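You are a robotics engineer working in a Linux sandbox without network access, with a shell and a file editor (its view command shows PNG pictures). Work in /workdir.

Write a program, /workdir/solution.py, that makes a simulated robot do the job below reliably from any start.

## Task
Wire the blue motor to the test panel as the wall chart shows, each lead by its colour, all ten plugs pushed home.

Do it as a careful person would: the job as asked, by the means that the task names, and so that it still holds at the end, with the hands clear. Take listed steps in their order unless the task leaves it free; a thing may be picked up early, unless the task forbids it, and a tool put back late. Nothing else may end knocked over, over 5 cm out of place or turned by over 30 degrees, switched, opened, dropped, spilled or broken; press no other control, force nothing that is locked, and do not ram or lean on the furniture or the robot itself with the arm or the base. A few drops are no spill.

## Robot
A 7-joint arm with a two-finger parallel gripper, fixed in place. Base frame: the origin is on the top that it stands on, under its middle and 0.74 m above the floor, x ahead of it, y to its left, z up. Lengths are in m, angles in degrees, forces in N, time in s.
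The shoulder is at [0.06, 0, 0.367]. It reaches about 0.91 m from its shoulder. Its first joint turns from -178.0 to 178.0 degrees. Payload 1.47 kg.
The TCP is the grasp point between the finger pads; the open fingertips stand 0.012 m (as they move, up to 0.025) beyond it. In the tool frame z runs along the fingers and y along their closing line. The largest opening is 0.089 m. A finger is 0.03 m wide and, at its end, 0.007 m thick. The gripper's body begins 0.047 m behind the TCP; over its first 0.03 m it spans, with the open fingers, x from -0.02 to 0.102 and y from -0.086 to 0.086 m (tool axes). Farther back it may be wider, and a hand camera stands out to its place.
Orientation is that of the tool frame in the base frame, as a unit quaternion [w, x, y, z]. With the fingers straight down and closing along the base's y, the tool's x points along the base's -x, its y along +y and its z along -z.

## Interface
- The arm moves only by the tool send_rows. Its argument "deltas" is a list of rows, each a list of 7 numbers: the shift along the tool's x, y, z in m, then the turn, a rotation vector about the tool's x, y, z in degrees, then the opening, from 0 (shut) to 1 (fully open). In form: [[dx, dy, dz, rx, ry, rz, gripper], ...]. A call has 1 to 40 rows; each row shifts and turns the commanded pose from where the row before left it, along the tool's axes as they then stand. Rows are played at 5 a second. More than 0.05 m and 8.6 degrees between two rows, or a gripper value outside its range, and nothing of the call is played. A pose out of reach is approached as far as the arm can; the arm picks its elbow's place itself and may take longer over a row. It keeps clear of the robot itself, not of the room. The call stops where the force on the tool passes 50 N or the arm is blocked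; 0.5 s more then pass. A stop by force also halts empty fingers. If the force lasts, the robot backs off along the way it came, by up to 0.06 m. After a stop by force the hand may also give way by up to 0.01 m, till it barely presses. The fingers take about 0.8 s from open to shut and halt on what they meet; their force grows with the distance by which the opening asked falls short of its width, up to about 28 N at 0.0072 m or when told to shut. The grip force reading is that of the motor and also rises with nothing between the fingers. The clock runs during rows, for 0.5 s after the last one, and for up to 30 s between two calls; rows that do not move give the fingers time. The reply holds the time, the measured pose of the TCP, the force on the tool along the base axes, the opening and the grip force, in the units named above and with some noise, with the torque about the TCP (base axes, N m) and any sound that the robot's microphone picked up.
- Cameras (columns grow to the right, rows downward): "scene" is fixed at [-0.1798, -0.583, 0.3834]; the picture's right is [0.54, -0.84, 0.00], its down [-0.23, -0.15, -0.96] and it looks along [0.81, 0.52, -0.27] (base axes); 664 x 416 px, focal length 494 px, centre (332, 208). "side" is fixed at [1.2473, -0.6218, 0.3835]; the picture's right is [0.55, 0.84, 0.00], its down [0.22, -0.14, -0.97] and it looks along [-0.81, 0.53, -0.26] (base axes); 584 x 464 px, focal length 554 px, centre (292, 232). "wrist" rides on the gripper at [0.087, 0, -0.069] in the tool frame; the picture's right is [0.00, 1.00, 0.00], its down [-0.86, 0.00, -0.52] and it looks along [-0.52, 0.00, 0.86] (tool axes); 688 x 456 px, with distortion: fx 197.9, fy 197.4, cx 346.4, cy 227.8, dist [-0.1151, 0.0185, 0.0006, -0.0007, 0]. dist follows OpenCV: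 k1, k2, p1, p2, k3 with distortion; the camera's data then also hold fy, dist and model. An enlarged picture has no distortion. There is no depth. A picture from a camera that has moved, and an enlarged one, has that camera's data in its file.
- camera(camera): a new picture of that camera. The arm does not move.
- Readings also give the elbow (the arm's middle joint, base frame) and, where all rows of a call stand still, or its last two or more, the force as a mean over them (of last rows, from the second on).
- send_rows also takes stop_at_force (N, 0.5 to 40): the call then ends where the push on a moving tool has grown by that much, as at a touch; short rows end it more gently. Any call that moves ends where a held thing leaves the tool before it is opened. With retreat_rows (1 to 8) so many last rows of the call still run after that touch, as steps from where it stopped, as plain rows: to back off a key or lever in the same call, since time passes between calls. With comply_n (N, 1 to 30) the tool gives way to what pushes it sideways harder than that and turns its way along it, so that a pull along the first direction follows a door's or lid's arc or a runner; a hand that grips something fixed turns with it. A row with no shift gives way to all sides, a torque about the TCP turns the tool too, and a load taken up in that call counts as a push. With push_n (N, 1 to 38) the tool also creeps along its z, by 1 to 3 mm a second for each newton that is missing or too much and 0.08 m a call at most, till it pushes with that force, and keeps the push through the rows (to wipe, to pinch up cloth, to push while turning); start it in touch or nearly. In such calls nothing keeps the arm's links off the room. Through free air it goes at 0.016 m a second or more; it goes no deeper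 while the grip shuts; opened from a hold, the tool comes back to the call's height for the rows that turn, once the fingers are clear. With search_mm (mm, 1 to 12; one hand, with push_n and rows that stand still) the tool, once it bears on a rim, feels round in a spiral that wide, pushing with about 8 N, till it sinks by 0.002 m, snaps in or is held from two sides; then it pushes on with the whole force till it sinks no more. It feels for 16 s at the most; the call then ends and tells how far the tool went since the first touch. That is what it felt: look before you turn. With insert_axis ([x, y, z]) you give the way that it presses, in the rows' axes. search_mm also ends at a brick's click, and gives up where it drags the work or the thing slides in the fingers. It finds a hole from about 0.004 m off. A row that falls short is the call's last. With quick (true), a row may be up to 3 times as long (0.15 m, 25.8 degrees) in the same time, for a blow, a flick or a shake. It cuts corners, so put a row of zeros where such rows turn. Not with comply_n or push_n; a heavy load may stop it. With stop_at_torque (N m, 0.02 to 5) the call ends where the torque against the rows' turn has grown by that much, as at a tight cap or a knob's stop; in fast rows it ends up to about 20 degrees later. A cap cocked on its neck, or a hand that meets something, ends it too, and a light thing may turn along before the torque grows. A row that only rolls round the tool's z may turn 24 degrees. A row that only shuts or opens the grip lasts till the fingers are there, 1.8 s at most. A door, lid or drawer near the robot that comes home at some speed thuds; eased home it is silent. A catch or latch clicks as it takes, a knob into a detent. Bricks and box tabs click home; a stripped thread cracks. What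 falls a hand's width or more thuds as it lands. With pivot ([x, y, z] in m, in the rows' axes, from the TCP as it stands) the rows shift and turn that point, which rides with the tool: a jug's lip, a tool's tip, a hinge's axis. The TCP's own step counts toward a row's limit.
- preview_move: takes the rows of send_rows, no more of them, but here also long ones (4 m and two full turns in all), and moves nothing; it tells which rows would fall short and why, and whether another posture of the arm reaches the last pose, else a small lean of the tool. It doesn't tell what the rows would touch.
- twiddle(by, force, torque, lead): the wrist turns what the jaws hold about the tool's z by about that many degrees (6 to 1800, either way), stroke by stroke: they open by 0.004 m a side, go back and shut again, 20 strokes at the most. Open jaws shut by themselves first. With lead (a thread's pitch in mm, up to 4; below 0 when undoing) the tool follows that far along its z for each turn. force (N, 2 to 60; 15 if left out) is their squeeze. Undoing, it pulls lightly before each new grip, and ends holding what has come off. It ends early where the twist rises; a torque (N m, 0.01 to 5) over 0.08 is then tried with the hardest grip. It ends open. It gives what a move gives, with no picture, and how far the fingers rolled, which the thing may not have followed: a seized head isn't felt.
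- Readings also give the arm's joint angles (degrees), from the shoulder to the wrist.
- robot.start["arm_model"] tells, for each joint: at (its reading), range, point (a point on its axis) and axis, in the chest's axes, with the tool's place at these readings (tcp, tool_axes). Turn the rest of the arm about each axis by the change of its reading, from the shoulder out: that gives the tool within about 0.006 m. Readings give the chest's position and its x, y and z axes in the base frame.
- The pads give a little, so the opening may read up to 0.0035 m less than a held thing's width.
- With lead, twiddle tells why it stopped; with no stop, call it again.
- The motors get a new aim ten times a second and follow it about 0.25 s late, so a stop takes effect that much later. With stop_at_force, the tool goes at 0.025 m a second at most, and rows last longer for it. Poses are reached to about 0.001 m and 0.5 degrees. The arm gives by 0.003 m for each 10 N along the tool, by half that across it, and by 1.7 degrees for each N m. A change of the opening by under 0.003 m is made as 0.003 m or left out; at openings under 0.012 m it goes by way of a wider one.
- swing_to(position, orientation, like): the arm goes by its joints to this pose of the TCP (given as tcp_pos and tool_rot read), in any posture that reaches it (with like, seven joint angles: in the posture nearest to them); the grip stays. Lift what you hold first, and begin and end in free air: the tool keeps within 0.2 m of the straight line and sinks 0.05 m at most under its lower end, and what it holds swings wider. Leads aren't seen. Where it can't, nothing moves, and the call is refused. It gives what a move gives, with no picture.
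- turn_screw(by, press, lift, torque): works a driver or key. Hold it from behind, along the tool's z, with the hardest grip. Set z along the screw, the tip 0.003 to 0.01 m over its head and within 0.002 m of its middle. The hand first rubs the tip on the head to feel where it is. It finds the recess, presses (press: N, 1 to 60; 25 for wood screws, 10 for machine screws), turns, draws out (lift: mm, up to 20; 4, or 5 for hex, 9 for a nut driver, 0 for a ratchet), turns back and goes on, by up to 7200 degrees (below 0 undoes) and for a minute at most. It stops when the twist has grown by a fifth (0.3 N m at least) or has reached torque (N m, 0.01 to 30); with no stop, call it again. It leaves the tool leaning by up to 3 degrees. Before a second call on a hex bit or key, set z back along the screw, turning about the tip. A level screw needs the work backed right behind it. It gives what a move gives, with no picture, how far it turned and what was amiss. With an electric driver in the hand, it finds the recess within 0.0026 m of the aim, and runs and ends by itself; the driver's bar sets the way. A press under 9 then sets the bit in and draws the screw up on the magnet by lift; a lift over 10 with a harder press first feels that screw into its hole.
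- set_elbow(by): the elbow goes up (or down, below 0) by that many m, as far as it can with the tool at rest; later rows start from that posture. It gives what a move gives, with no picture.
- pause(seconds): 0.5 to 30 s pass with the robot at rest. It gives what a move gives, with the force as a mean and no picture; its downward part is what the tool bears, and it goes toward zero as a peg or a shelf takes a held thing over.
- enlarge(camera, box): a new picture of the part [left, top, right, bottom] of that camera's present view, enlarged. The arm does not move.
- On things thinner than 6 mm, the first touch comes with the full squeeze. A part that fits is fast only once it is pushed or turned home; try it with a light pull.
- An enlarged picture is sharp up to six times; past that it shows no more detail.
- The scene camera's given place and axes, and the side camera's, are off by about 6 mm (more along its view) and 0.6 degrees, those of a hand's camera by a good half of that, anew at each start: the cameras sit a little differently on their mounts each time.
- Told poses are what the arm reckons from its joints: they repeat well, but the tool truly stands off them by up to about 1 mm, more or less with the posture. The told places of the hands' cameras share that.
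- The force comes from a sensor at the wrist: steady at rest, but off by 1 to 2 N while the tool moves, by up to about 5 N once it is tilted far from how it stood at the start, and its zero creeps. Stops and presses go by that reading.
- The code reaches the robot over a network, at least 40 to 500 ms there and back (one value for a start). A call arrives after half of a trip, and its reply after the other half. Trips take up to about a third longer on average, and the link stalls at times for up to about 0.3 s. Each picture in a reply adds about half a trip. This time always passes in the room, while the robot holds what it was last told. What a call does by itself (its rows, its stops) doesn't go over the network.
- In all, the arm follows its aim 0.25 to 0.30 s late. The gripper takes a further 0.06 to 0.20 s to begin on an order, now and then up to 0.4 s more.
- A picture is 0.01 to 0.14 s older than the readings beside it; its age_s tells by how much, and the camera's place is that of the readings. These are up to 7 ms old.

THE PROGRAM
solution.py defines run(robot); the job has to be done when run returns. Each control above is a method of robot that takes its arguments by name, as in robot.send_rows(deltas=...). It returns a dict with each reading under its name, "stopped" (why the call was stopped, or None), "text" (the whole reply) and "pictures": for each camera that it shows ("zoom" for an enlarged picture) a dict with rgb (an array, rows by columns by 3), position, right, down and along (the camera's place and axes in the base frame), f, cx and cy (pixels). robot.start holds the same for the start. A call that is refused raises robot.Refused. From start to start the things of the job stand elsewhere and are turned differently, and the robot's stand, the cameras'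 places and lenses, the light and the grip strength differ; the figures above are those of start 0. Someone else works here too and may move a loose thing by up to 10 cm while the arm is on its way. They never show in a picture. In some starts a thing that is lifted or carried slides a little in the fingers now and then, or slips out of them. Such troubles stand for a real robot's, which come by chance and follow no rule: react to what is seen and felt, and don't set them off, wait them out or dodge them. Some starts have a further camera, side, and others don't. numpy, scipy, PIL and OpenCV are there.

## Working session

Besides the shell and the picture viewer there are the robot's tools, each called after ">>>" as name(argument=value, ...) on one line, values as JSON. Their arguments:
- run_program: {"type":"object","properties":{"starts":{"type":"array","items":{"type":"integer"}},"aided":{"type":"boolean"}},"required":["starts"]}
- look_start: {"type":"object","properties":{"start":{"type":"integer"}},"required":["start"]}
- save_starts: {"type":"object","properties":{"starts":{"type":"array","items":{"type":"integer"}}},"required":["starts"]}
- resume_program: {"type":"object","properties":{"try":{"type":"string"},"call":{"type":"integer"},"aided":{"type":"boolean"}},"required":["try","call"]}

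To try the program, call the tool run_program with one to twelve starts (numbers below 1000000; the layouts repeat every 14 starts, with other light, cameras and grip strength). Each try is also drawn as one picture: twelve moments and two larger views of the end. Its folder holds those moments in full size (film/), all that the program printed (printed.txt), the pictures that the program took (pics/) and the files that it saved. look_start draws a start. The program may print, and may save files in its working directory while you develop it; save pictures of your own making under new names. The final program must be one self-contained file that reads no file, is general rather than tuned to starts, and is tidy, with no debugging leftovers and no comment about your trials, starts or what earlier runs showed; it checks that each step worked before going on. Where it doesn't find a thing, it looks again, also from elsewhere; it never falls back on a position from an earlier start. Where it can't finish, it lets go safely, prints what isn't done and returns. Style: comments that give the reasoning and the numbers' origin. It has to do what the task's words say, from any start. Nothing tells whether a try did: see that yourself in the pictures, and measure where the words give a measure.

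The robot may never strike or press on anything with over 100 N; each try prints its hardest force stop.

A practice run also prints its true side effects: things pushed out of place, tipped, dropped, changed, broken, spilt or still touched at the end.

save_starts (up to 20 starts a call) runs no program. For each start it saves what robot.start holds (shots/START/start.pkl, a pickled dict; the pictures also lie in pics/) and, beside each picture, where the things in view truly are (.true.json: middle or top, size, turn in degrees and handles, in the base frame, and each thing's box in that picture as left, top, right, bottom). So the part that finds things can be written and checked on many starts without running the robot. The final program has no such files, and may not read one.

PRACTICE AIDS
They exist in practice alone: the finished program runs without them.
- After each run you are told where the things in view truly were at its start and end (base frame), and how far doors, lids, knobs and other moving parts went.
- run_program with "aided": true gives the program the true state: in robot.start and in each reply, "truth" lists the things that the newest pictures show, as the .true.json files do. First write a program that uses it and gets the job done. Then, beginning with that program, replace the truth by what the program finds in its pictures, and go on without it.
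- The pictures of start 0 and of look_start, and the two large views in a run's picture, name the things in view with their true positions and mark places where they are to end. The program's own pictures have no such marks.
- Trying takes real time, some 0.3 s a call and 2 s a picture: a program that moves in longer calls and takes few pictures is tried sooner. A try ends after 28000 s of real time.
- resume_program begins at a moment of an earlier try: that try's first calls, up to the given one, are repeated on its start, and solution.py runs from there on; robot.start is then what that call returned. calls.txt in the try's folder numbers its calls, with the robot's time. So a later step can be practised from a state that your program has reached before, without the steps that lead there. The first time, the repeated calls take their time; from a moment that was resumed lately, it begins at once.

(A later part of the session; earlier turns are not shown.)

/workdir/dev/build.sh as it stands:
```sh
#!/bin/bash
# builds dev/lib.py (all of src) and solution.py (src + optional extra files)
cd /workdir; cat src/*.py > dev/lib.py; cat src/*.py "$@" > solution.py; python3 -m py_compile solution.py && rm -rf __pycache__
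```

View /workdir/v/a.png

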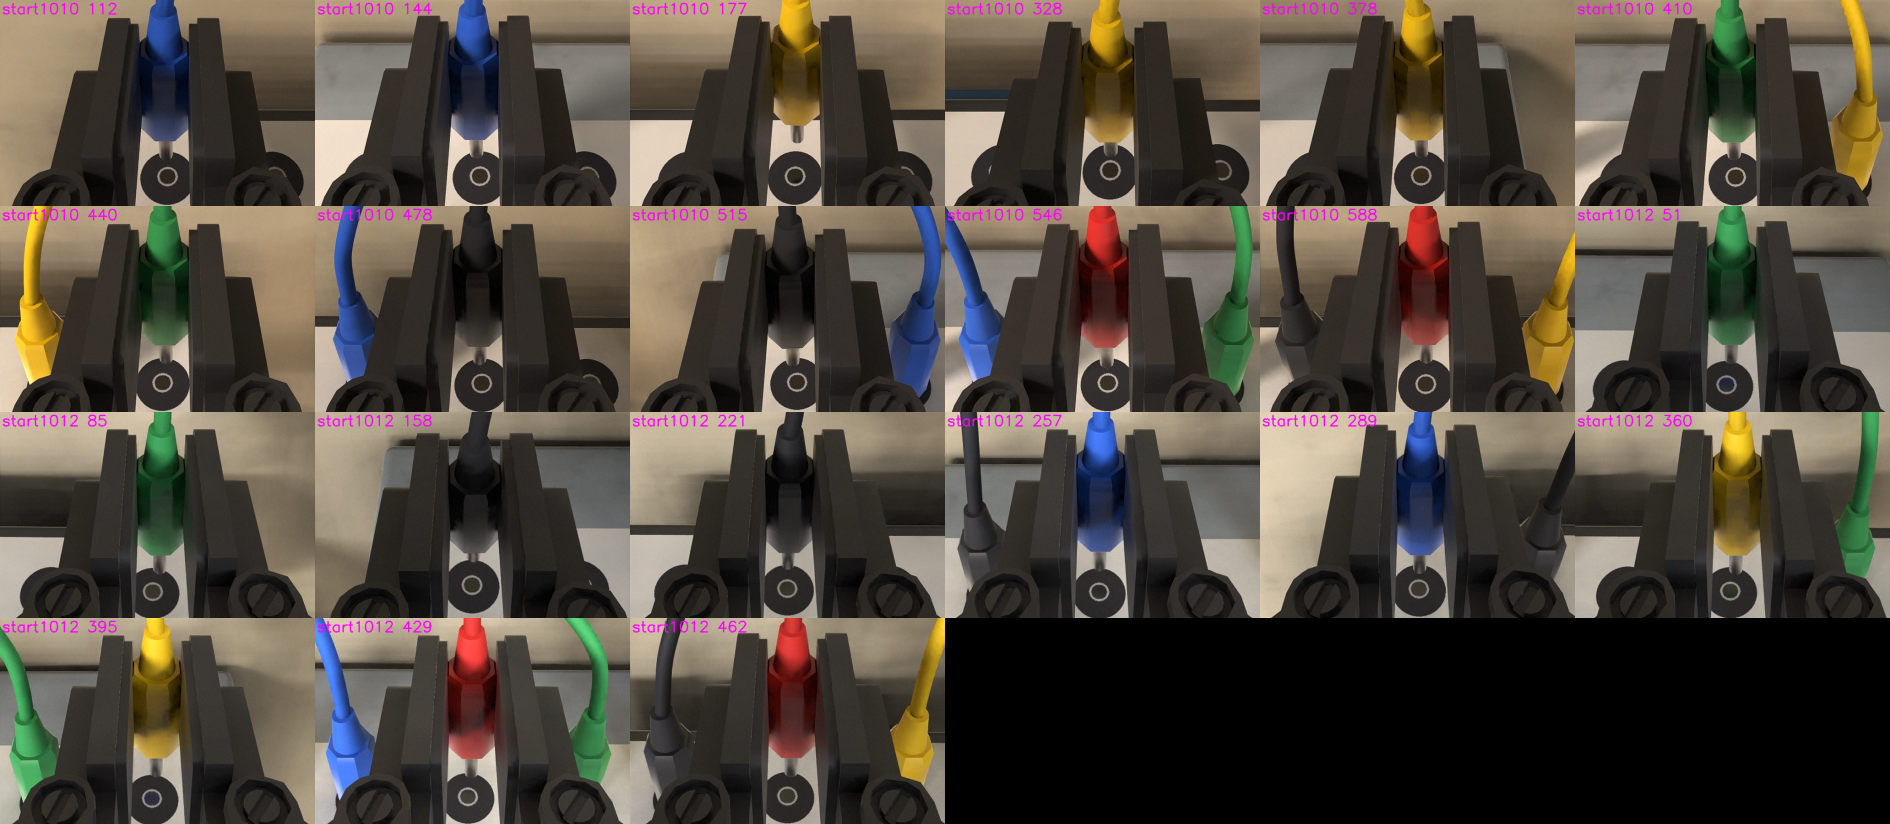

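```bash
cd /workdir && dev/build.sh && wc -l solution.py src/* && sed -n 1,420p solution.py
```

```text
  2152 solution.py
    81 src/00_head.py
   110 src/10_picture.py
    63 src/20_bench.py
   275 src/30_arm.py
   193 src/40_devices.py
   115 src/50_chart.py
   243 src/60_leads.py
   578 src/70_plans.py
   477 src/80_job.py
    17 src/90_run.py
  4304 total
"""Wire the blue motor to the test panel as the wall chart shows.

Plan: find the bench in the first pictures; find both rows of sockets with the hand camera, which
also calibrates that camera; read the chart; then, plug by plug, map the leads from above, take a
plug, carry it to its socket and push it in until it snaps. A plug that lies badly is first pulled
to a better place by its cable. Lengths are in m, angles in radians, forces in N.
"""
import contextlib
import functools
import itertools
from dataclasses import dataclass, field, replace

import cv2
import numpy as np
from scipy import ndimage
from scipy.optimize import least_squares, linear_sum_assignment, minimize
from scipy.sparse.csgraph import connected_components, dijkstra
from scipy.spatial import ConvexHull, cKDTree
from scipy.spatial.transform import Rotation
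from scipy.special import expit

UP = np.array([0.0, 0.0, 1.0])
DEG = np.pi / 180
COLOURS = ("red", "green", "blue", "yellow", "black")

# Sizes of the parts, measured in enlarged pictures. A plug is a pin, an eight-sided body and a
# tapered boot; its place is its middle, 0.030 m behind the pin's tip.
PLUG_RADIUS = 0.0065
PLUG_TIP, PLUG_FRONT, PLUG_REAR, PLUG_END = 0.030, 0.012, -0.018, -0.030
PIN_LENGTH = PLUG_TIP - PLUG_FRONT
CABLE_RADIUS = 0.0022
SOCKET_HEIGHT = 0.062
SOCKET_PITCH = 0.0344
RING_RADIUS = 0.0085         # the dark ring printed round each socket
DEVICE_TOP = 0.14

# The robot's own base plate, which overhangs the bench (ranges of x, y and z), and its round foot.
BASE_PLATE = ((-0.15, 0.140), (-0.130, 0.217), (0.070, 0.102))
FOOT_RADIUS = 0.128
ARM_BASE = ((-0.01, 0.13), (-0.07, 0.07), (0.10, 0.44))
SHOULDER = np.array([0.06, 0.0, 0.367])


class Trouble(Exception):
    """A step did not work; the message says which."""


def wrap(angle):
    return (angle + np.pi) % (2 * np.pi) - np.pi


def heading(yaw):
    return np.stack([np.cos(yaw), np.sin(yaw), np.zeros_like(yaw)], axis=-1)


def yaw_of(vector):
    return np.arctan2(vector[..., 1], vector[..., 0])


def at_height(point, z):
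    return np.array([point[0], point[1], z], float)


def unit(vectors):
    return vectors / np.maximum(np.linalg.norm(vectors, axis=-1, keepdims=True), 1e-9)


def turn(rotation_vector):
    return cv2.Rodrigues(np.asarray(rotation_vector, float))[0]


def tool_axes(yaw, lean, bank=0.0):
    """The tool pointing down with its -x (the side away from the hand camera) towards yaw, and its
    fingertips swung that way by lean. A held plug's pin then points towards yaw, and bank tips the
    hand to the right about that pin."""
    ahead = heading(yaw)
    z = ahead * np.sin(lean) - UP * np.cos(lean)
    x = -ahead * np.cos(lean) - UP * np.sin(lean)
    return turn(ahead * bank) @ np.column_stack([x, np.cross(z, x), z])


# ------------------------------------------------------------------------------------- pictures

class Picture:
    """A picture and its camera. mount corrects the told camera: a shift and a turn in its axes."""

    def __init__(self, data, mount=None):
        self.data = data
        self.rgb = data["rgb"]
        self.height, self.width = self.rgb.shape[:2]
        self.focal = np.array([data["f"], data.get("fy", data["f"])], float)
        self.centre = np.array([data["cx"], data["cy"]], float)
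        self.dist = np.array(data["dist"], float) if data.get("dist") is not None else None
        self.position = np.array(data["position"], float)
        self.axes = np.column_stack([data["right"], data["down"], data["along"]]).astype(float)
        if mount is not None:
            self.position = self.position + self.axes @ mount[:3]
            self.axes = self.axes @ turn(mount[3:])
        self.hidden = np.zeros((self.height, self.width), np.uint8)   # where the hand is in the way

    def project(self, points):
        """Pixels of points; those behind the camera land far outside the picture."""
        local = (np.asarray(points, float) - self.position) @ self.axes
        depth = local[..., 2:]
        xy = np.where(depth > 1e-3, local[..., :2] / np.maximum(depth, 1e-3), 20.0)
        if self.dist is not None:
            k1, k2, p1, p2, k3 = self.dist
            x, y = xy[..., 0], xy[..., 1]
            r2 = x * x + y * y
            k = 1 + r2 * (k1 + r2 * (k2 + r2 * k3))
            xy = np.stack([x * k + 2 * p1 * x * y + p2 * (r2 + 2 * x * x),
                           y * k + p1 * (r2 + 2 * y * y) + 2 * p2 * x * y], -1)
        return xy * self.focal + self.centre

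    def rays(self, pixels):
        xy = (np.asarray(pixels, float).reshape(-1, 2) - self.centre) / self.focal
        if self.dist is not None:
            xy = cv2.undistortPointsIter(xy[:, None], np.eye(3), self.dist, None, None,
                                         (cv2.TERM_CRITERIA_COUNT, 30, 0))[:, 0]
        return np.column_stack([xy, np.ones(len(xy))]) @ self.axes.T

    def on_plane(self, pixels, point, normal):
        """Where the pixels' rays meet a plane; NaN where they run away from it."""
        rays = self.rays(pixels)
        reach = (np.asarray(point) - self.position) @ normal / (rays @ normal + 1e-12)
        return self.position + rays * np.where(reach > 0, reach, np.nan)[:, None]

    def at_level(self, pixels, z):
        return self.on_plane(pixels, z * UP, UP)

    def sample(self, points):
        """The colours seen at a grid of points, and which of them are in view."""
        pixels = np.clip(self.project(points), -1e4, 1e4).astype(np.float32)
        colours = cv2.remap(self.rgb.astype(np.float32), pixels, None, cv2.INTER_LINEAR)
        seen = cv2.remap(1 - self.hidden, pixels, None, cv2.INTER_NEAREST) > 0
        seen &= (pixels[..., 0] > 1) & (pixels[..., 0] < self.width - 2)
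        seen &= (pixels[..., 1] > 1) & (pixels[..., 1] < self.height - 2)
        return colours, seen

    def outline(self, corners):
        """The mask of a convex solid given by its corners. What lies behind the camera is cut off."""
        depth = (corners - self.position) @ self.axes[:, 2] - 0.02
        cuts = [corners[i] + (corners[j] - corners[i]) * depth[i] / (depth[i] - depth[j])
                for i in np.flatnonzero(depth > 0) for j in np.flatnonzero(depth <= 0)]
        mask = np.zeros((self.height, self.width), np.uint8)
        if np.any(depth > 0):
            pixels = self.project(np.array([*corners[depth > 0], *cuts])).astype(np.float32)
            frame = np.array([(0, 0), (self.width, 0), (self.width, self.height), (0, self.height)], np.float32)
            area, part = cv2.intersectConvexConvex(cv2.convexHull(pixels), frame)
            if area > 0:
                cv2.fillConvexPoly(mask, np.round(part).astype(np.int32), 1)
        return mask


def grid(origin, first, second, first_range, second_range, step):
    """Points of a plane: the columns run along first, the rows along second."""
    a = np.arange(first_range[0], first_range[1] + step / 2, step)
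    b = np.arange(second_range[0], second_range[1] + step / 2, step)
    return origin + a[None, :, None] * first + b[:, None, None] * second


def box_corners(ranges):
    return np.array(list(itertools.product(*ranges)), float)


def disc(diameter):
    size = int(diameter) // 2 * 2 + 1
    return cv2.getStructuringElement(cv2.MORPH_ELLIPSE, (size, size))


def largest_part(mask):
    count, labels, stats, _ = cv2.connectedComponentsWithStats(mask.astype(np.uint8))
    return labels == 1 + np.argmax(stats[1:, cv2.CC_STAT_AREA]) if count > 1 else labels > 0


def parts_over(mask, area):
    _, labels, stats, _ = cv2.connectedComponentsWithStats(mask)
    return (mask > 0) & (stats[:, cv2.CC_STAT_AREA] > area)[labels]


def log_colour(rgb, floor=10):
    """In logarithms a colour cast or a shadow is a constant to subtract; the floor keeps the
    grain of dark pixels from passing for colour."""
    return np.log(np.asarray(rgb, np.float32) + floor)


def warmth(logs):
    """Yellow against blue: the bench top has more of it than anything else of its size."""
    return (logs[..., 0] + logs[..., 1]) / 2 - logs[..., 2]


# ------------------------------------------------------------------------------------ the bench

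@dataclass
class Bench:
    """The work's frame: centre lies among the leads; seen by someone who faces the wall, inward
    runs to the wall and along to the right."""
    centre: np.ndarray
    yaw: float

    @property
    def inward(self):
        return heading(self.yaw)

    @property
    def along(self):
        return heading(self.yaw - np.pi / 2)

    def point(self, along, inward, z):
        return at_height(self.centre + along * self.along + inward * self.inward, z)


def find_bench(picture):
    """A rough Bench from an overview, or None: the leads are thin coloured lines on the warm bench
    top and lie along it, and the big blue motor stands on the wall's side of them."""
    ground = log_colour(cv2.medianBlur(picture.rgb, 21))
    contrast = log_colour(cv2.GaussianBlur(picture.rgb, (0, 0), 0.7)) - ground
    warm = warmth(ground)
    bench_warmth = np.percentile(warm, 96)
    top = largest_part(warm > bench_warmth - 0.12)
    top = cv2.erode(cv2.morphologyEx(top.astype(np.uint8), cv2.MORPH_CLOSE, disc(15)), disc(5)) > 0
    leads = []
    for channel, least in ((0, 0.30), (1, 0.14), (2, 0.25)):
        others = np.delete(contrast, channel, axis=2).max(axis=2)
        rows, columns = np.nonzero(top & (contrast[..., channel] - others > least))
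        if len(rows) < 25:
            continue
        points = picture.at_level(np.column_stack([columns, rows]), CABLE_RADIUS)
        points = points[np.linalg.norm(points, axis=1) < 1.05]
        # One point for each 0.01 m, so that the end nearer to the camera weighs no more.
        cells = np.unique(np.round(points / 0.01), axis=0) * 0.01
        if len(cells) >= 15:
            cells = cells[np.linalg.norm(cells - np.median(cells, axis=0), axis=1) < 0.33]
        if len(cells) >= 15:
            leads.append(cells)
    if len(leads) < 2:
        return None
    centre = np.mean([cells.mean(axis=0) for cells in leads], axis=0)
    spread = sum(np.cov(cells[:, :2].T) for cells in leads)
    sizes, directions = np.linalg.eigh(spread)
    if sizes[1] < 0.08 ** 2 * len(leads) or sizes[0] > 0.25 * sizes[1]:
        return None
    rows, columns = np.nonzero((warm < bench_warmth - 0.62) & (ground[..., 1] > ground[..., 0] + 0.15))
    if len(rows) < 100:
        return None
    motor = picture.at_level(np.column_stack([columns, rows]), 0.09)
    motor = motor[np.linalg.norm(motor - centre, axis=1) < 0.45]
    if len(motor) < 100:
        return None
    inward = np.append(directions[:, 0], 0.0)
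    inward *= np.sign((np.median(motor, axis=0) - centre) @ inward)
    return Bench(at_height(centre, 0.0), yaw_of(inward))


# -------------------------------------------------------------------------------------- the arm

FULL_GAP = 0.0889


def tip_reach(gap):
    """How far the fingertips stand beyond the TCP: the linkage swings them out as it shuts."""
    return float(np.interp(gap, [0.0, 0.013, 0.027, 0.05, FULL_GAP], [0.0255, 0.0254, 0.025, 0.0225, 0.012]))


def hand_boxes(gap):
    """The hand as boxes in tool axes, measured in side views: fingers, linkages, body, the block
    on its back, and the camera with its stalk."""
    half, tip = gap / 2, tip_reach(gap)
    boxes = [((-0.022, 0.034), (-0.050, 0.050), (-0.077, -0.047)),
             ((-0.045, 0.034), (-0.050, 0.050), (-0.200, -0.077)),
             ((-0.063, -0.030), (-0.022, 0.022), (-0.127, -0.085)),
             ((0.066, 0.106), (-0.016, 0.016), (-0.105, -0.062)),
             ((0.034, 0.080), (-0.008, 0.008), (-0.135, -0.090))]
    for side in (-1, 1):
        boxes += [((-0.015, 0.015), (side * half, side * (half + 0.0075)), (tip - 0.017, tip)),
                  ((-0.015, 0.015), (side * half, side * (half + 0.010)), (tip - 0.050, tip - 0.015)),
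                  ((-0.015, 0.015), (side * half, side * (half + 0.028)), (tip - 0.066, tip - 0.046)),
                  ((-0.015, 0.015), (side * half, side * (half + 0.054)), (-0.085, tip - 0.055))]
    return boxes


@dataclass
class Pose:
    """A pose of the tool as in tool_axes. The yaw is not wrapped: it tells which way round the
    wrist has to turn to get there."""
    position: np.ndarray
    yaw: float
    lean: float
    bank: float = 0.0

    @property
    def axes(self):
        return tool_axes(self.yaw, self.lean, self.bank)

    @property
    def roll(self):
        """About the last joint's angle, which is 0 with the camera facing away from the robot."""
        return yaw_of(self.position - SHOULDER) - self.yaw + np.pi

    def shifted(self, shift):
        return replace(self, position=self.position + shift)

    def at_height(self, z):
        return replace(self, position=at_height(self.position, z))

    def turned(self, swing, pivot):
        """Turned about pivot by a small rotation vector, less its part about a held plug's pin."""
        return Pose(self.position + np.cross(swing, self.position - pivot), self.yaw + swing @ UP,
                    self.lean + swing @ heading(self.yaw - np.pi / 2), self.bank)

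    def rolled_near(self, roll=0.0):
        """The same pose, reached with the last joint as near as can be to roll."""
        return replace(self, yaw=self.yaw + self.roll - roll - wrap(self.roll - roll))

    def towards(self, other, part):
        return Pose(*(mine + part * (its - mine) for mine, its in zip(vars(self).values(), vars(other).values())))

    def steps_to(self, other, length, angle):
        """The poses on the straight way to another, at most length and angle apart."""
        swing = np.linalg.norm([other.yaw - self.yaw, other.lean - self.lean, other.bank - self.bank])
        count = int(np.ceil(max(np.linalg.norm(other.position - self.position) / length, swing / angle, 1) - 1e-6))
        return [self.towards(other, (i + 1) / count) for i in range(count)]


def path_through(poses, length, angle):
    return [pose for before, after in zip(poses, poses[1:]) for pose in before.steps_to(after, length, angle)]


class Kinematics:
    """The arm's joints as robot.start tells them. Left to itself the arm swings its elbow far out,
    into the wall, when a joint runs out of travel; so poses are only used if a posture with the
    elbow near its upright plane has room in every joint."""
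    LOWEST = np.radians([-165, -100, -60, 35, -140, -60, -169])
    HIGHEST = np.radians([165, 100, 60, 178, 140, 150, 169])

    def __init__(self, start, position, axes):
        model, chest = start["arm_model"], np.array(start["chest axes"], float)
        self.home = np.radians(model["at"])
        self.points = np.array(model["point"]) @ chest + start["chest position"]
        self.directions = np.array(model["axis"]) @ chest
        self.directions /= np.linalg.norm(self.directions, axis=1, keepdims=True)
        self.tool = position, axes

    def forward(self, joints):
        """The tool's place and axes, and a point and the direction of each joint's axis."""
        rotation, shift, points, directions = np.eye(3), np.zeros(3), [], []
        for point, direction, angle in zip(self.points, self.directions, joints - self.home):
            points.append(rotation @ point + shift)
            directions.append(rotation @ direction)
            step = turn(direction * angle)
            shift = shift + rotation @ (point - step @ point)
            rotation = rotation @ step
        return rotation @ self.tool[0] + shift, rotation @ self.tool[1], np.array(points), np.array(directions)

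    def posture(self, pose):
        """Joint angles for a pose, or None. The third joint is only used to spare the last."""
        for swivel in (0.0, 20 * DEG, 35 * DEG):
            joints = self._solve(pose, swivel * -np.sign(pose.roll))
            if joints is not None and np.all((joints > self.LOWEST) & (joints < self.HIGHEST)):
                return joints
            if joints is None or abs(joints[6]) < self.HIGHEST[6]:
                return None
        return None

    def _solve(self, pose, swivel):
        free, axes = [0, 1, 3, 4, 5, 6], pose.axes
        joints = np.array([yaw_of(pose.position - SHOULDER) - swivel / 2, 0.4, swivel, 2.0, 0.0, 0.7, pose.roll])
        for _ in range(40):
            position, now, points, directions = self.forward(joints)
            # Turns are weighed as if they moved a point 0.3 m away.
            error = np.r_[pose.position - position, 0.3 * cv2.Rodrigues(axes @ now.T)[0].ravel()]
            if np.linalg.norm(error) < 3e-4:
                return joints
            slope = np.r_[np.cross(directions, position - points).T, 0.3 * directions.T][:, free]
            step = slope.T @ np.linalg.solve(slope @ slope.T + 1e-4 * np.eye(6), error)
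            joints[free] += step * min(1.0, 0.4 / np.abs(step).max())
        return None


class Arm:
    """Moves by absolute poses, and looks. Rows count from the commanded pose, so that is kept."""

    def __init__(self, robot):
        self.robot = robot
        self.reply = robot.start
        self.snaps = 0
        self.kinematics = Kinematics(robot.start, self.position, self.axes)
        self.pose = Pose(self.position, yaw_of(-self.axes[:, 0]), 0.0).rolled_near(self.joints[6])
        self.commanded = self.position, self.axes
        self.asked_gap = FULL_GAP
        self.mount = np.zeros(6)     # the hand camera's error, as in Picture
        self.lens = dict(robot.start["pictures"]["wrist"])
        camera = Picture(self.lens)
        self.camera_place = (camera.position - self.position) @ self.axes
        self.camera_axes = self.axes.T @ camera.axes

    @property
    def position(self):
        return np.array(self.reply["tcp_pos"], float)

    @property
    def axes(self):
        w, x, y, z = self.reply["tool_rot"]
        return Rotation.from_quat([x, y, z, w]).as_matrix()

    @property
    def joints(self):
        return np.radians(self.reply["joint angles"])

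    @property
    def force(self):
        return np.array(self.reply["force"], float)

    @property
    def load(self):
        """The force on the tool, and the torque about the TCP."""
        return np.array([self.reply["force"], self.reply["torque"]], float)

    @property
    def gap(self):
```

```bash
cd /workdir && sed -n 420,840p solution.py
```

```text
    def gap(self):
        return float(self.reply["finger_gap"])

    def _send(self, rows, **options):
        """Plays rows, and counts the snaps that the microphone picks up."""
        self.reply = self.robot.send_rows(deltas=rows, **options)
        self.snaps += any("heard" in line and "snap" in line for line in self.reply["text"].splitlines())

    def move(self, *poses, step=0.04, guard=None):
        """Goes straight through the poses, step per row at most. With guard, a push of that many N
        stops it. Returns whether it got there."""
        # A call takes 40 rows of 0.05 m and 8.6 degrees at most.
        path = path_through([self.pose, *poses], step, 7.5 * DEG)
        for first in range(0, len(path), 40):
            piece, rows = path[first:first + 40], []
            position, axes = self.commanded
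            for pose in piece:
                turned = np.degrees(cv2.Rodrigues(axes.T @ pose.axes)[0].ravel())
                rows.append([*map(float, (pose.position - position) @ axes), *map(float, turned),
                             self.asked_gap / FULL_GAP])
                position, axes = pose.position, pose.axes
            self._send(rows, **({} if guard is None else {"stop_at_force": guard}))
            if self.reply["stopped"] or "out of reach" in self.reply["text"]:
                self._start_afresh([self.pose, *piece])
                return False
            self.pose, self.commanded = piece[-1], (position, axes)
        return True

    def _start_afresh(self, path):
        """After a stop the commanded pose is the measured one, or beside it on the path."""
        def remoteness(pose):
            return np.linalg.norm(pose.position - self.position) + 0.1 * np.linalg.norm(pose.axes - self.axes)

        nearest = min(path_through(path, 0.0005, 0.3 * DEG), key=remoteness)
        if "on the row's line" in str(self.reply["stopped"]):
            self.pose, self.commanded = nearest, (nearest.position, nearest.axes)
        else:
            self.pose, self.commanded = replace(nearest, position=self.position), (self.position, self.axes)

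    def relax(self, preload):
        """Takes the strain out of the arm, but for a shift of preload."""
        swing = cv2.Rodrigues(self.axes @ self.pose.axes.T)[0].ravel()
        self.move(replace(self.pose, position=self.position + preload).turned(swing, self.position))

    def settle(self, pose, tolerance, step=0.01, guard=None):
        """Goes to a pose and takes out what friction in the joints leaves over, up to 1 mm."""
        aim = pose
        for _ in range(4):
            if not self.move(aim, step=step, guard=guard):
                return False
            error = pose.position - self.position
            if np.linalg.norm(error) < tolerance:
                break
            aim = aim.shifted(0.7 * error)
        return True

    def swing(self, pose):
        """Goes by the joints, high over the bench, which also brings the elbow back to its place."""
        joints = self.kinematics.posture(pose)
        if joints is None:
            raise Trouble("a pose is out of reach")
        x, y, z, w = Rotation.from_matrix(pose.axes).as_quat()
        try:
            self.reply = self.robot.swing_to(position=pose.position.tolist(), orientation=[w, x, y, z],
                                             like=np.degrees(joints).tolist())
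        except self.robot.Refused:
            # Its planner finds no way; at this height the straight one is free.
            if not self.move(pose):
                raise Trouble("the arm was stopped on its way") from None
            return
        if self.reply["stopped"]:
            self._start_afresh([self.pose, pose])
            raise Trouble("the arm was stopped on its way")
        self.pose, self.commanded = pose, (pose.position, pose.axes)

    def travel(self, pose):
        """Swings to a pose. A wrist that turns much while the arm is bent over throws the hand
        wide, so then the tool first goes there upright and only turns once it is there."""
        if abs(pose.roll - self.pose.roll) > 100 * DEG and np.linalg.norm(pose.position - self.position) > 0.15:
            roll = np.clip(self.pose.roll, -149 * DEG, 149 * DEG)
            upright = Pose(pose.position, pose.yaw + pose.roll - roll, 0.0)
            if self.kinematics.posture(upright) is not None:
                self.swing(upright)
        self.swing(pose)

    def grip(self, gap):
        self.asked_gap = gap
        self._send([[0, 0, 0, 0, 0, 0, gap / FULL_GAP]])

    def pose_for_camera(self, place, yaw, lean):
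        return Pose(place - tool_axes(yaw, lean) @ self.camera_place, yaw, lean).rolled_near()

    def look(self, points):
        """An enlarged picture from the hand camera that takes in the points."""
        axes = self.axes @ self.camera_axes
        whole = Picture({**self.lens, "position": self.position + self.axes @ self.camera_place,
                         "right": axes[:, 0], "down": axes[:, 1], "along": axes[:, 2]}, self.mount)
        size = np.array([whole.width, whole.height])
        pixels = np.clip(whole.project(points), 0, size)
        # Past six times an enlargement shows nothing more.
        half = np.maximum(np.ptp(pixels, axis=0), size / 6) / 2
        middle = np.clip((pixels.min(axis=0) + pixels.max(axis=0)) / 2, half, size - half)
        box = [int(value) for value in (*(middle - half), *(middle + half))]
        picture = Picture(self.robot.enlarge(camera="wrist", box=box)["pictures"]["zoom"], self.mount)
        # Of the hand, the camera sees the body's lower end and the fingers.
        for ranges in hand_boxes(self.gap)[:1] + hand_boxes(self.gap)[5:]:
            picture.hidden |= picture.outline(self.position + box_corners(ranges) @ self.axes.T)
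        return picture


# ---------------------------------------------------------------------- the panel and the motor

@dataclass(eq=False)
class Device:
    """A row of five sockets: centre is the middle one, yaw points into the face."""
    centre: np.ndarray
    yaw: float
    name: str = "device"
    lettering: np.ndarray = None
    nudges: int = 0

    @property
    def inward(self):
        return heading(self.yaw)

    @property
    def along(self):
        return heading(self.yaw - np.pi / 2)

    def socket(self, index):
        return self.centre + (index - 2) * SOCKET_PITCH * self.along

    @property
    def sockets(self):
        return np.array([self.socket(index) for index in range(5)])

    @property
    def label_plate(self):
        return self.from_local(box_corners(((-0.10, 0.10), (0, 0), (0.035, 0.107))))

    @property
    def boxes(self):
        """Its solid as ranges along, inward and up: the motor is a terminal box, a drum and a shaft."""
        if self.name == "panel":
            return [((-0.102, 0.102), (0.0, 0.150), (0.0, DEVICE_TOP))]
        return [((-0.098, 0.098), (0.0, 0.045), (0.034, 0.107)),
                ((-0.094, 0.125), (0.030, 0.175), (0.0, DEVICE_TOP)),
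                ((-0.126, -0.094), (0.090, 0.120), (0.058, 0.084))]

    def from_local(self, points):
        return at_height(self.centre, 0.0) + np.asarray(points) @ np.array([self.along, self.inward, UP])

    def to_local(self, points):
        return (points - at_height(self.centre, 0.0)) @ np.array([self.along, self.inward, UP]).T


def dark_ellipses(picture):
    """The middles of the dark ellipses on light ground that could be socket rings."""
    grey = cv2.GaussianBlur(picture.rgb.astype(np.float32).mean(axis=2), (0, 0), 0.8)
    paper = cv2.dilate(grey, np.ones((61, 61), np.uint8))
    contours, family = cv2.findContours((grey < 0.58 * paper).astype(np.uint8), cv2.RETR_CCOMP, cv2.CHAIN_APPROX_NONE)
    found = []
    for contour, (_, _, _, parent) in zip(contours, family[0] if contours else []):
        if parent >= 0 or len(contour) < 24:
            continue
        middle, axes, angle = cv2.fitEllipse(contour)
        place = picture.at_level(middle, SOCKET_HEIGHT)[0]
        if not np.all(np.isfinite(place)) or min(axes) < 5:
            continue
        expected = 2 * RING_RADIUS * picture.focal[0] / ((place - picture.position) @ picture.axes[:, 2])
        offsets = (contour[:, 0] - middle) @ turn(UP * angle * DEG)[:2, :2]
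        misfit = (np.linalg.norm(2 * offsets / axes, axis=1) - 1) * min(axes) / 2
        if 0.65 < max(axes) / expected < 1.7 and np.std(misfit) < 0.3 + 0.006 * min(axes):
            found.append(middle)
    return np.array(found).reshape(-1, 2)


def find_devices(picture):
    """Every row of five rings that lie a socket pitch apart at the sockets' height."""
    places = picture.at_level(dark_ellipses(picture), SOCKET_HEIGHT) if picture.rgb.size else []
    devices = []
    for first, last in itertools.combinations(places, 2):
        if abs(np.linalg.norm(last - first) / (4 * SOCKET_PITCH) - 1) > 0.10:
            continue
        row = np.linspace(first, last, 5)
        if np.linalg.norm(row[:, None] - places, axis=2).min(axis=1).max() < 0.004:
            inward = np.cross(UP, last - first)
            devices.append(Device(row[2], yaw_of(inward * np.sign(inward @ (row[2] - picture.position)))))
    return devices


def find_ring(picture, socket, device, reach=0.007):
    """The middle of the ring near socket, on the device's face, or None. The ring's outer edge is
    sought along rays, so that a part of it is enough when a plug or a finger hides the rest."""
    step = 0.0002
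    angles = np.arange(72) * 5 * DEG
    spokes = np.cos(angles)[:, None] * device.along + np.sin(angles)[:, None] * UP
    # First the best place for the whole edge, then a circle through the edge itself.
    span = (-RING_RADIUS - reach - 0.003, RING_RADIUS + reach + 0.003)
    points = grid(socket, device.along, UP, span, span, step)
    colours, _ = picture.sample(points)
    grey = colours.mean(axis=2)
    paper = np.percentile(grey, 90)
    half = int((RING_RADIUS + 0.0025) / step)
    radius = np.hypot(*np.mgrid[-half:half + 1, -half:half + 1]) * step - RING_RADIUS
    rim = np.where(np.abs(radius) < 0.002, np.sign(radius), 0).astype(np.float32)
    rim[rim > 0] /= (rim > 0).sum()
    rim[rim < 0] /= (rim < 0).sum()
    score = cv2.matchTemplate(np.minimum(grey / paper, 0.8).astype(np.float32), rim, cv2.TM_CCORR)
    row, column = np.unravel_index(np.argmax(score), score.shape)
    middle = points[row + half, column + half]
    radii = RING_RADIUS + np.arange(-0.002, 0.00201, 0.0001)
    colours, _ = picture.sample(middle + radii[None, :, None] * spokes[:, None])
    grey = colours.mean(axis=2)
    inner, outer = grey[:, :8].mean(axis=1), grey[:, -8:].mean(axis=1)
    clear = (inner < 0.5 * outer) & (outer > 0.45 * paper) & (np.ptp(grey[:, :8], axis=1) < 0.15 * outer)
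    clear &= np.ptp(grey[:, -8:], axis=1) < 0.2 * outer
    if clear.sum() < 14:
        return None
    light = np.clip((grey - inner[:, None]) / np.maximum(outer - inner, 1)[:, None], 0, 1)
    edge = radii[-1] + 0.00005 - 0.0001 * light.sum(axis=1) - RING_RADIUS
    flat = np.column_stack([np.cos(angles), np.sin(angles)])[clear]
    # The last unknown is the blur's share of the radius, held small where only an arc is seen.
    fit = least_squares(lambda x: np.r_[flat @ x[:2] + x[2] - edge[clear], 2 * x[2]], np.zeros(3),
                        loss="soft_l1", f_scale=0.00015, x_scale=0.001)
    if np.median(np.abs(fit.fun)) > 0.0003:
        return None
    return middle + fit.x[0] * device.along + fit.x[1] * UP


def ring_pixels(picture, device):
    """The pixels of all five rings of a device, or None."""
    rings = [find_ring(picture, socket, device) for socket in device.sockets]
    return None if any(ring is None for ring in rings) else picture.project(rings)


def calibrate(devices, sightings):
    """Fits the devices' places and the hand camera's mount to (picture, device, pixels) sightings
    from several sides. Moves the devices there; returns the mount and the mean misfit."""
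    def fitted(x):
        return [Device(np.array([*x[7 + 3 * i:9 + 3 * i], x[6]]), x[9 + 3 * i]) for i in range(len(devices))]

    def misfits(x):
        models, errors = fitted(x), []
        for picture, device, pixels in sightings:
            camera, model = Picture(picture.data, x[:6]), models[devices.index(device)]
            depth = (model.centre - camera.position) @ camera.axes[:, 2]
            errors.append((camera.project(model.sockets) - pixels).ravel() * depth / camera.focal[0])
        return np.concatenate(errors)

    def weighed(x):
        # The mount is off by about 4 mm and 0.4 degrees, the arm's reckoning by up to 1 mm.
        return np.r_[misfits(x) / 0.0007, x[:3] / 0.004, x[3:6] / (0.4 * DEG), (x[6] - SOCKET_HEIGHT) / 0.0004]

    start = np.r_[np.zeros(6), SOCKET_HEIGHT, np.ravel([[*d.centre[:2], d.yaw] for d in devices])]
    x = least_squares(weighed, start, x_scale=0.001).x
    for device, model in zip(devices, fitted(x)):
        device.centre, device.yaw = model.centre, model.yaw
    return x[:6], float(np.sqrt(np.mean(misfits(x) ** 2)))


def blueness(picture, device):
    """How blue the top of the thing behind a row of sockets is."""
    colours, _ = picture.sample(grid(device.from_local([0, 0.09, 0.125]), device.along, device.inward,
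                                     (-0.05, 0.05), (-0.02, 0.02), 0.004))
    return -float(np.median(warmth(log_colour(colours))))


def lettering(picture, device, beside=0.0, over=0.0):
    """The strip of letters over a device's sockets in grey, widened by the margins, and which of it
    is in view. Plugs do not hide it from above, so the device is known again by it."""
    ranges = (-0.085 - beside, 0.085 + beside), (0.012 - over, 0.038 + over)
    colours, seen = picture.sample(grid(device.centre, device.along, UP, *ranges, 0.001))
    return cv2.GaussianBlur(colours.mean(axis=2), (0, 0), 1.0), seen


def lettering_likeness(picture, device):
    """1 if the letters are where they should be, about 0.5 if they are 0.003 m off; None if too
    few of them are in view."""
    grey, seen = lettering(picture, device)
    if seen.mean() < 0.3:
        return None
    return float(unit(grey[seen] - grey[seen].mean()) @ unit(device.lettering[seen] - device.lettering[seen].mean()))


def find_again(picture, device):
    """A device that may have been shifted by 0.1 m and turned by 40 degrees, or None."""
    def moved(along, inward, turned):
        shift = along * device.along + inward * device.inward
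        return replace(device, centre=device.centre + shift, yaw=device.yaw + turned)

    guesses = []
    for inward, turned in itertools.product(np.arange(-0.13, 0.131, 0.008), np.arange(-40, 41, 4) * DEG):
        guess = moved(0.0, inward, turned)
        scores = cv2.matchTemplate(lettering(picture, guess, 0.11, 0.005)[0], device.lettering, cv2.TM_CCOEFF_NORMED)
        aside = np.unravel_index(np.argmax(scores), scores.shape)[1] * 0.001 - 0.11
        guesses.append((scores.max(), aside * np.cos(turned), inward + aside * np.sin(turned), turned))
    start = np.array(max(guesses)[1:])
    fit = minimize(lambda x: -(lettering_likeness(picture, moved(*x)) or 0.0), start, method="Nelder-Mead",
                   options={"initial_simplex": start + np.r_[np.zeros((1, 3)), np.diag([0.002, 0.004, 2 * DEG])]})
    return moved(*fit.x) if -fit.fun > 0.7 else None


# ------------------------------------------------------------------------------------ the chart

def on_paper(colours, reach):
    """Colours as parts of the paper's, which is the lightest within reach pixels."""
    window = np.ones((reach, reach), np.uint8)
    paper = cv2.morphologyEx(cv2.GaussianBlur(colours, (0, 0), 1.5), cv2.MORPH_CLOSE, window)
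    return colours / np.maximum(cv2.blur(paper, (reach // 2, reach // 2)), 1)


def glyph(colours):
    """The label in the middle of an upright patch as a small picture of fixed size, or None.
    Marks that run out of the patch belong to the neighbours."""
    grey = colours.mean(axis=2)
    ink, paper = np.percentile(grey, [3, 85])
    if ink > 0.6 * paper:
        return None
    dark = np.clip((paper - grey) / (paper - ink), 0, 1)
    _, marks, stats, _ = cv2.connectedComponentsWithStats((dark > 0.55).astype(np.uint8))
    height, width = grey.shape
    whole = [i for i, (x, y, w, h, _) in enumerate(stats[1:], 1)
             if x > 0 and y > 0 and x + w < width and y + h < height and h > 0.4 * height]
    if not whole:
        return None
    rows, columns = np.nonzero(np.isin(marks, whole))
    label = dark[rows.min():rows.max() + 1, columns.min():columns.max() + 1].astype(np.float32)
    label = cv2.GaussianBlur(cv2.resize(label, (28, 36), interpolation=cv2.INTER_AREA), (0, 0), 1.0)
    label = label.ravel() - label.mean()
    return label / np.linalg.norm(label)


def socket_labels(picture, device):
    """The glyphs over a device's sockets, or None. They stand 0.013 to 0.037 m over them."""
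    labels = [glyph(picture.sample(grid(socket, device.along, -UP, (-0.0165, 0.0165), (-0.0395, -0.0100), 0.0003))[0])
              for socket in device.sockets]
    return None if any(label is None for label in labels) else labels


def ink_colour(part):
    """The name of an ink from the part of the paper's light that it returns."""
    red, green, blue = part
    if max(part) < 0.35 and np.ptp(part) < 0.12:
        return "black"
    if min(red, green) > 1.8 * blue and green > 0.6 * red:
        return "yellow"
    return COLOURS[int(np.argmax(part))]


def chart_rows(picture, bench):
    """From the top down, the colour of each bar on the chart and the glyphs left and right of it.
    A bar ends in two blocks, which are thicker than any letter's stroke."""
    # The wall's distance is only a guess; it sets the scale, and sizes are tested loosely.
    step = 0.001
    points = grid(bench.point(0, 0.42, 0), bench.along, -UP, (-0.38, 0.38), (-0.42, 0.04), step)
    colours, seen = picture.sample(points)
    part = on_paper(colours, 61)
    ink = ((part.min(axis=2) < 0.55) & seen).astype(np.uint8)
    _, marks, stats, middles = cv2.connectedComponentsWithStats(cv2.morphologyEx(ink, cv2.MORPH_OPEN, disc(13)))
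    # A block is about 0.03 by 0.02 m, and the two of a bar are about 0.2 m apart.
    blocks = {colour: [] for colour in COLOURS}
    for i, (_, _, width, height, area) in enumerate(stats[1:], 1):
        if 18 < width < 50 and 13 < height < 36 and width > height and area > 0.7 * width * height:
            blocks[ink_colour(np.median(part[marks == i], axis=0))].append(middles[i])
    bars = {}
    for colour, found in blocks.items():
        pairs = [(a, b) for a, b in itertools.permutations(found, 2)
                 if 120 < b[0] - a[0] < 300 and abs(b[1] - a[1]) < 0.2 * (b[0] - a[0])
                 and ink[tuple(np.round(np.linspace(a, b, 40)).astype(int).T[::-1])].mean() > 0.95]
        if len(pairs) == 1:
            bars[colour] = pairs[0]
    if len(bars) < 4:
        return []
    # The blocks form two columns of evenly spaced rows, which takes the slant out of the letters.
    order = sorted(bars, key=lambda colour: bars[colour][0][1])
    flat = np.array([(side, row) for row in range(len(bars)) for side in (0, 1)], np.float32)
    ends = np.array([bars[colour] for colour in order], np.float32).reshape(-1, 2)
    slant, _ = cv2.findHomography(flat, ends)
    if slant is None or np.abs(cv2.perspectiveTransform(flat[None], slant)[0] - ends).max() > 4:
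        return []
    rows = []
    for row, colour in enumerate(order):
        # The labels' middles lie 0.29 of a bar's length beyond its blocks.
        patches = [np.dstack(np.meshgrid(middle + np.linspace(-0.17, 0.17, 110), row + np.linspace(-0.6, 0.6, 90)))
                   for middle in (-0.29, 1.29)]
        patches = [cv2.perspectiveTransform(patch.astype(np.float32), slant) for patch in patches]
        pair = [glyph(cv2.remap(colours, patch, None, cv2.INTER_LINEAR)) for patch in patches]
        if all(label is not None for label in pair):
            rows.append((colour, pair))
    return rows


def match_labels(wanted, labels):
    """For each glyph of a chart's column the index of its socket, then those left over, and how sure
    that is: chart and devices are lettered alike, so each glyph must be most like its partner."""
    likeness = np.array(wanted) @ np.array(labels).T
    rows, partners = linear_sum_assignment(-likeness)
    own = likeness[rows, partners]
    likeness[rows, partners] = -1
    sureness = float(min(own.min() - 0.6, (own - likeness.max(axis=1)).min()))
    return [*map(int, partners), *set(range(5)).difference(partners)], sureness


def read_chart(picture, bench, devices, labels):
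    """{colour: [(device, socket index), (device, socket index)]}, or None if it can't be read. A
    device may hide part of the last row; that lead then belongs in the two sockets left over."""
    seen = chart_rows(picture, bench)
    for rows in (seen, seen[:4]) if len(seen) >= 4 else ():
        colours = [colour for colour, _ in rows]
        colours += set(COLOURS).difference(colours)
        for order in ((0, 1), (1, 0)):
            matches = [match_labels([pair[column] for _, pair in rows], labels[i]) for column, i in enumerate(order)]
            if min(sureness for _, sureness in matches) > 0.02:
                return {colour: [(devices[i], partners[row]) for i, (partners, _) in zip(order, matches)]
                        for row, colour in enumerate(colours)}
    return None

# ------------------------------------------------------------------------------------ the leads

LINE_STEP = 0.005            # between the points of a lead's middle line
```

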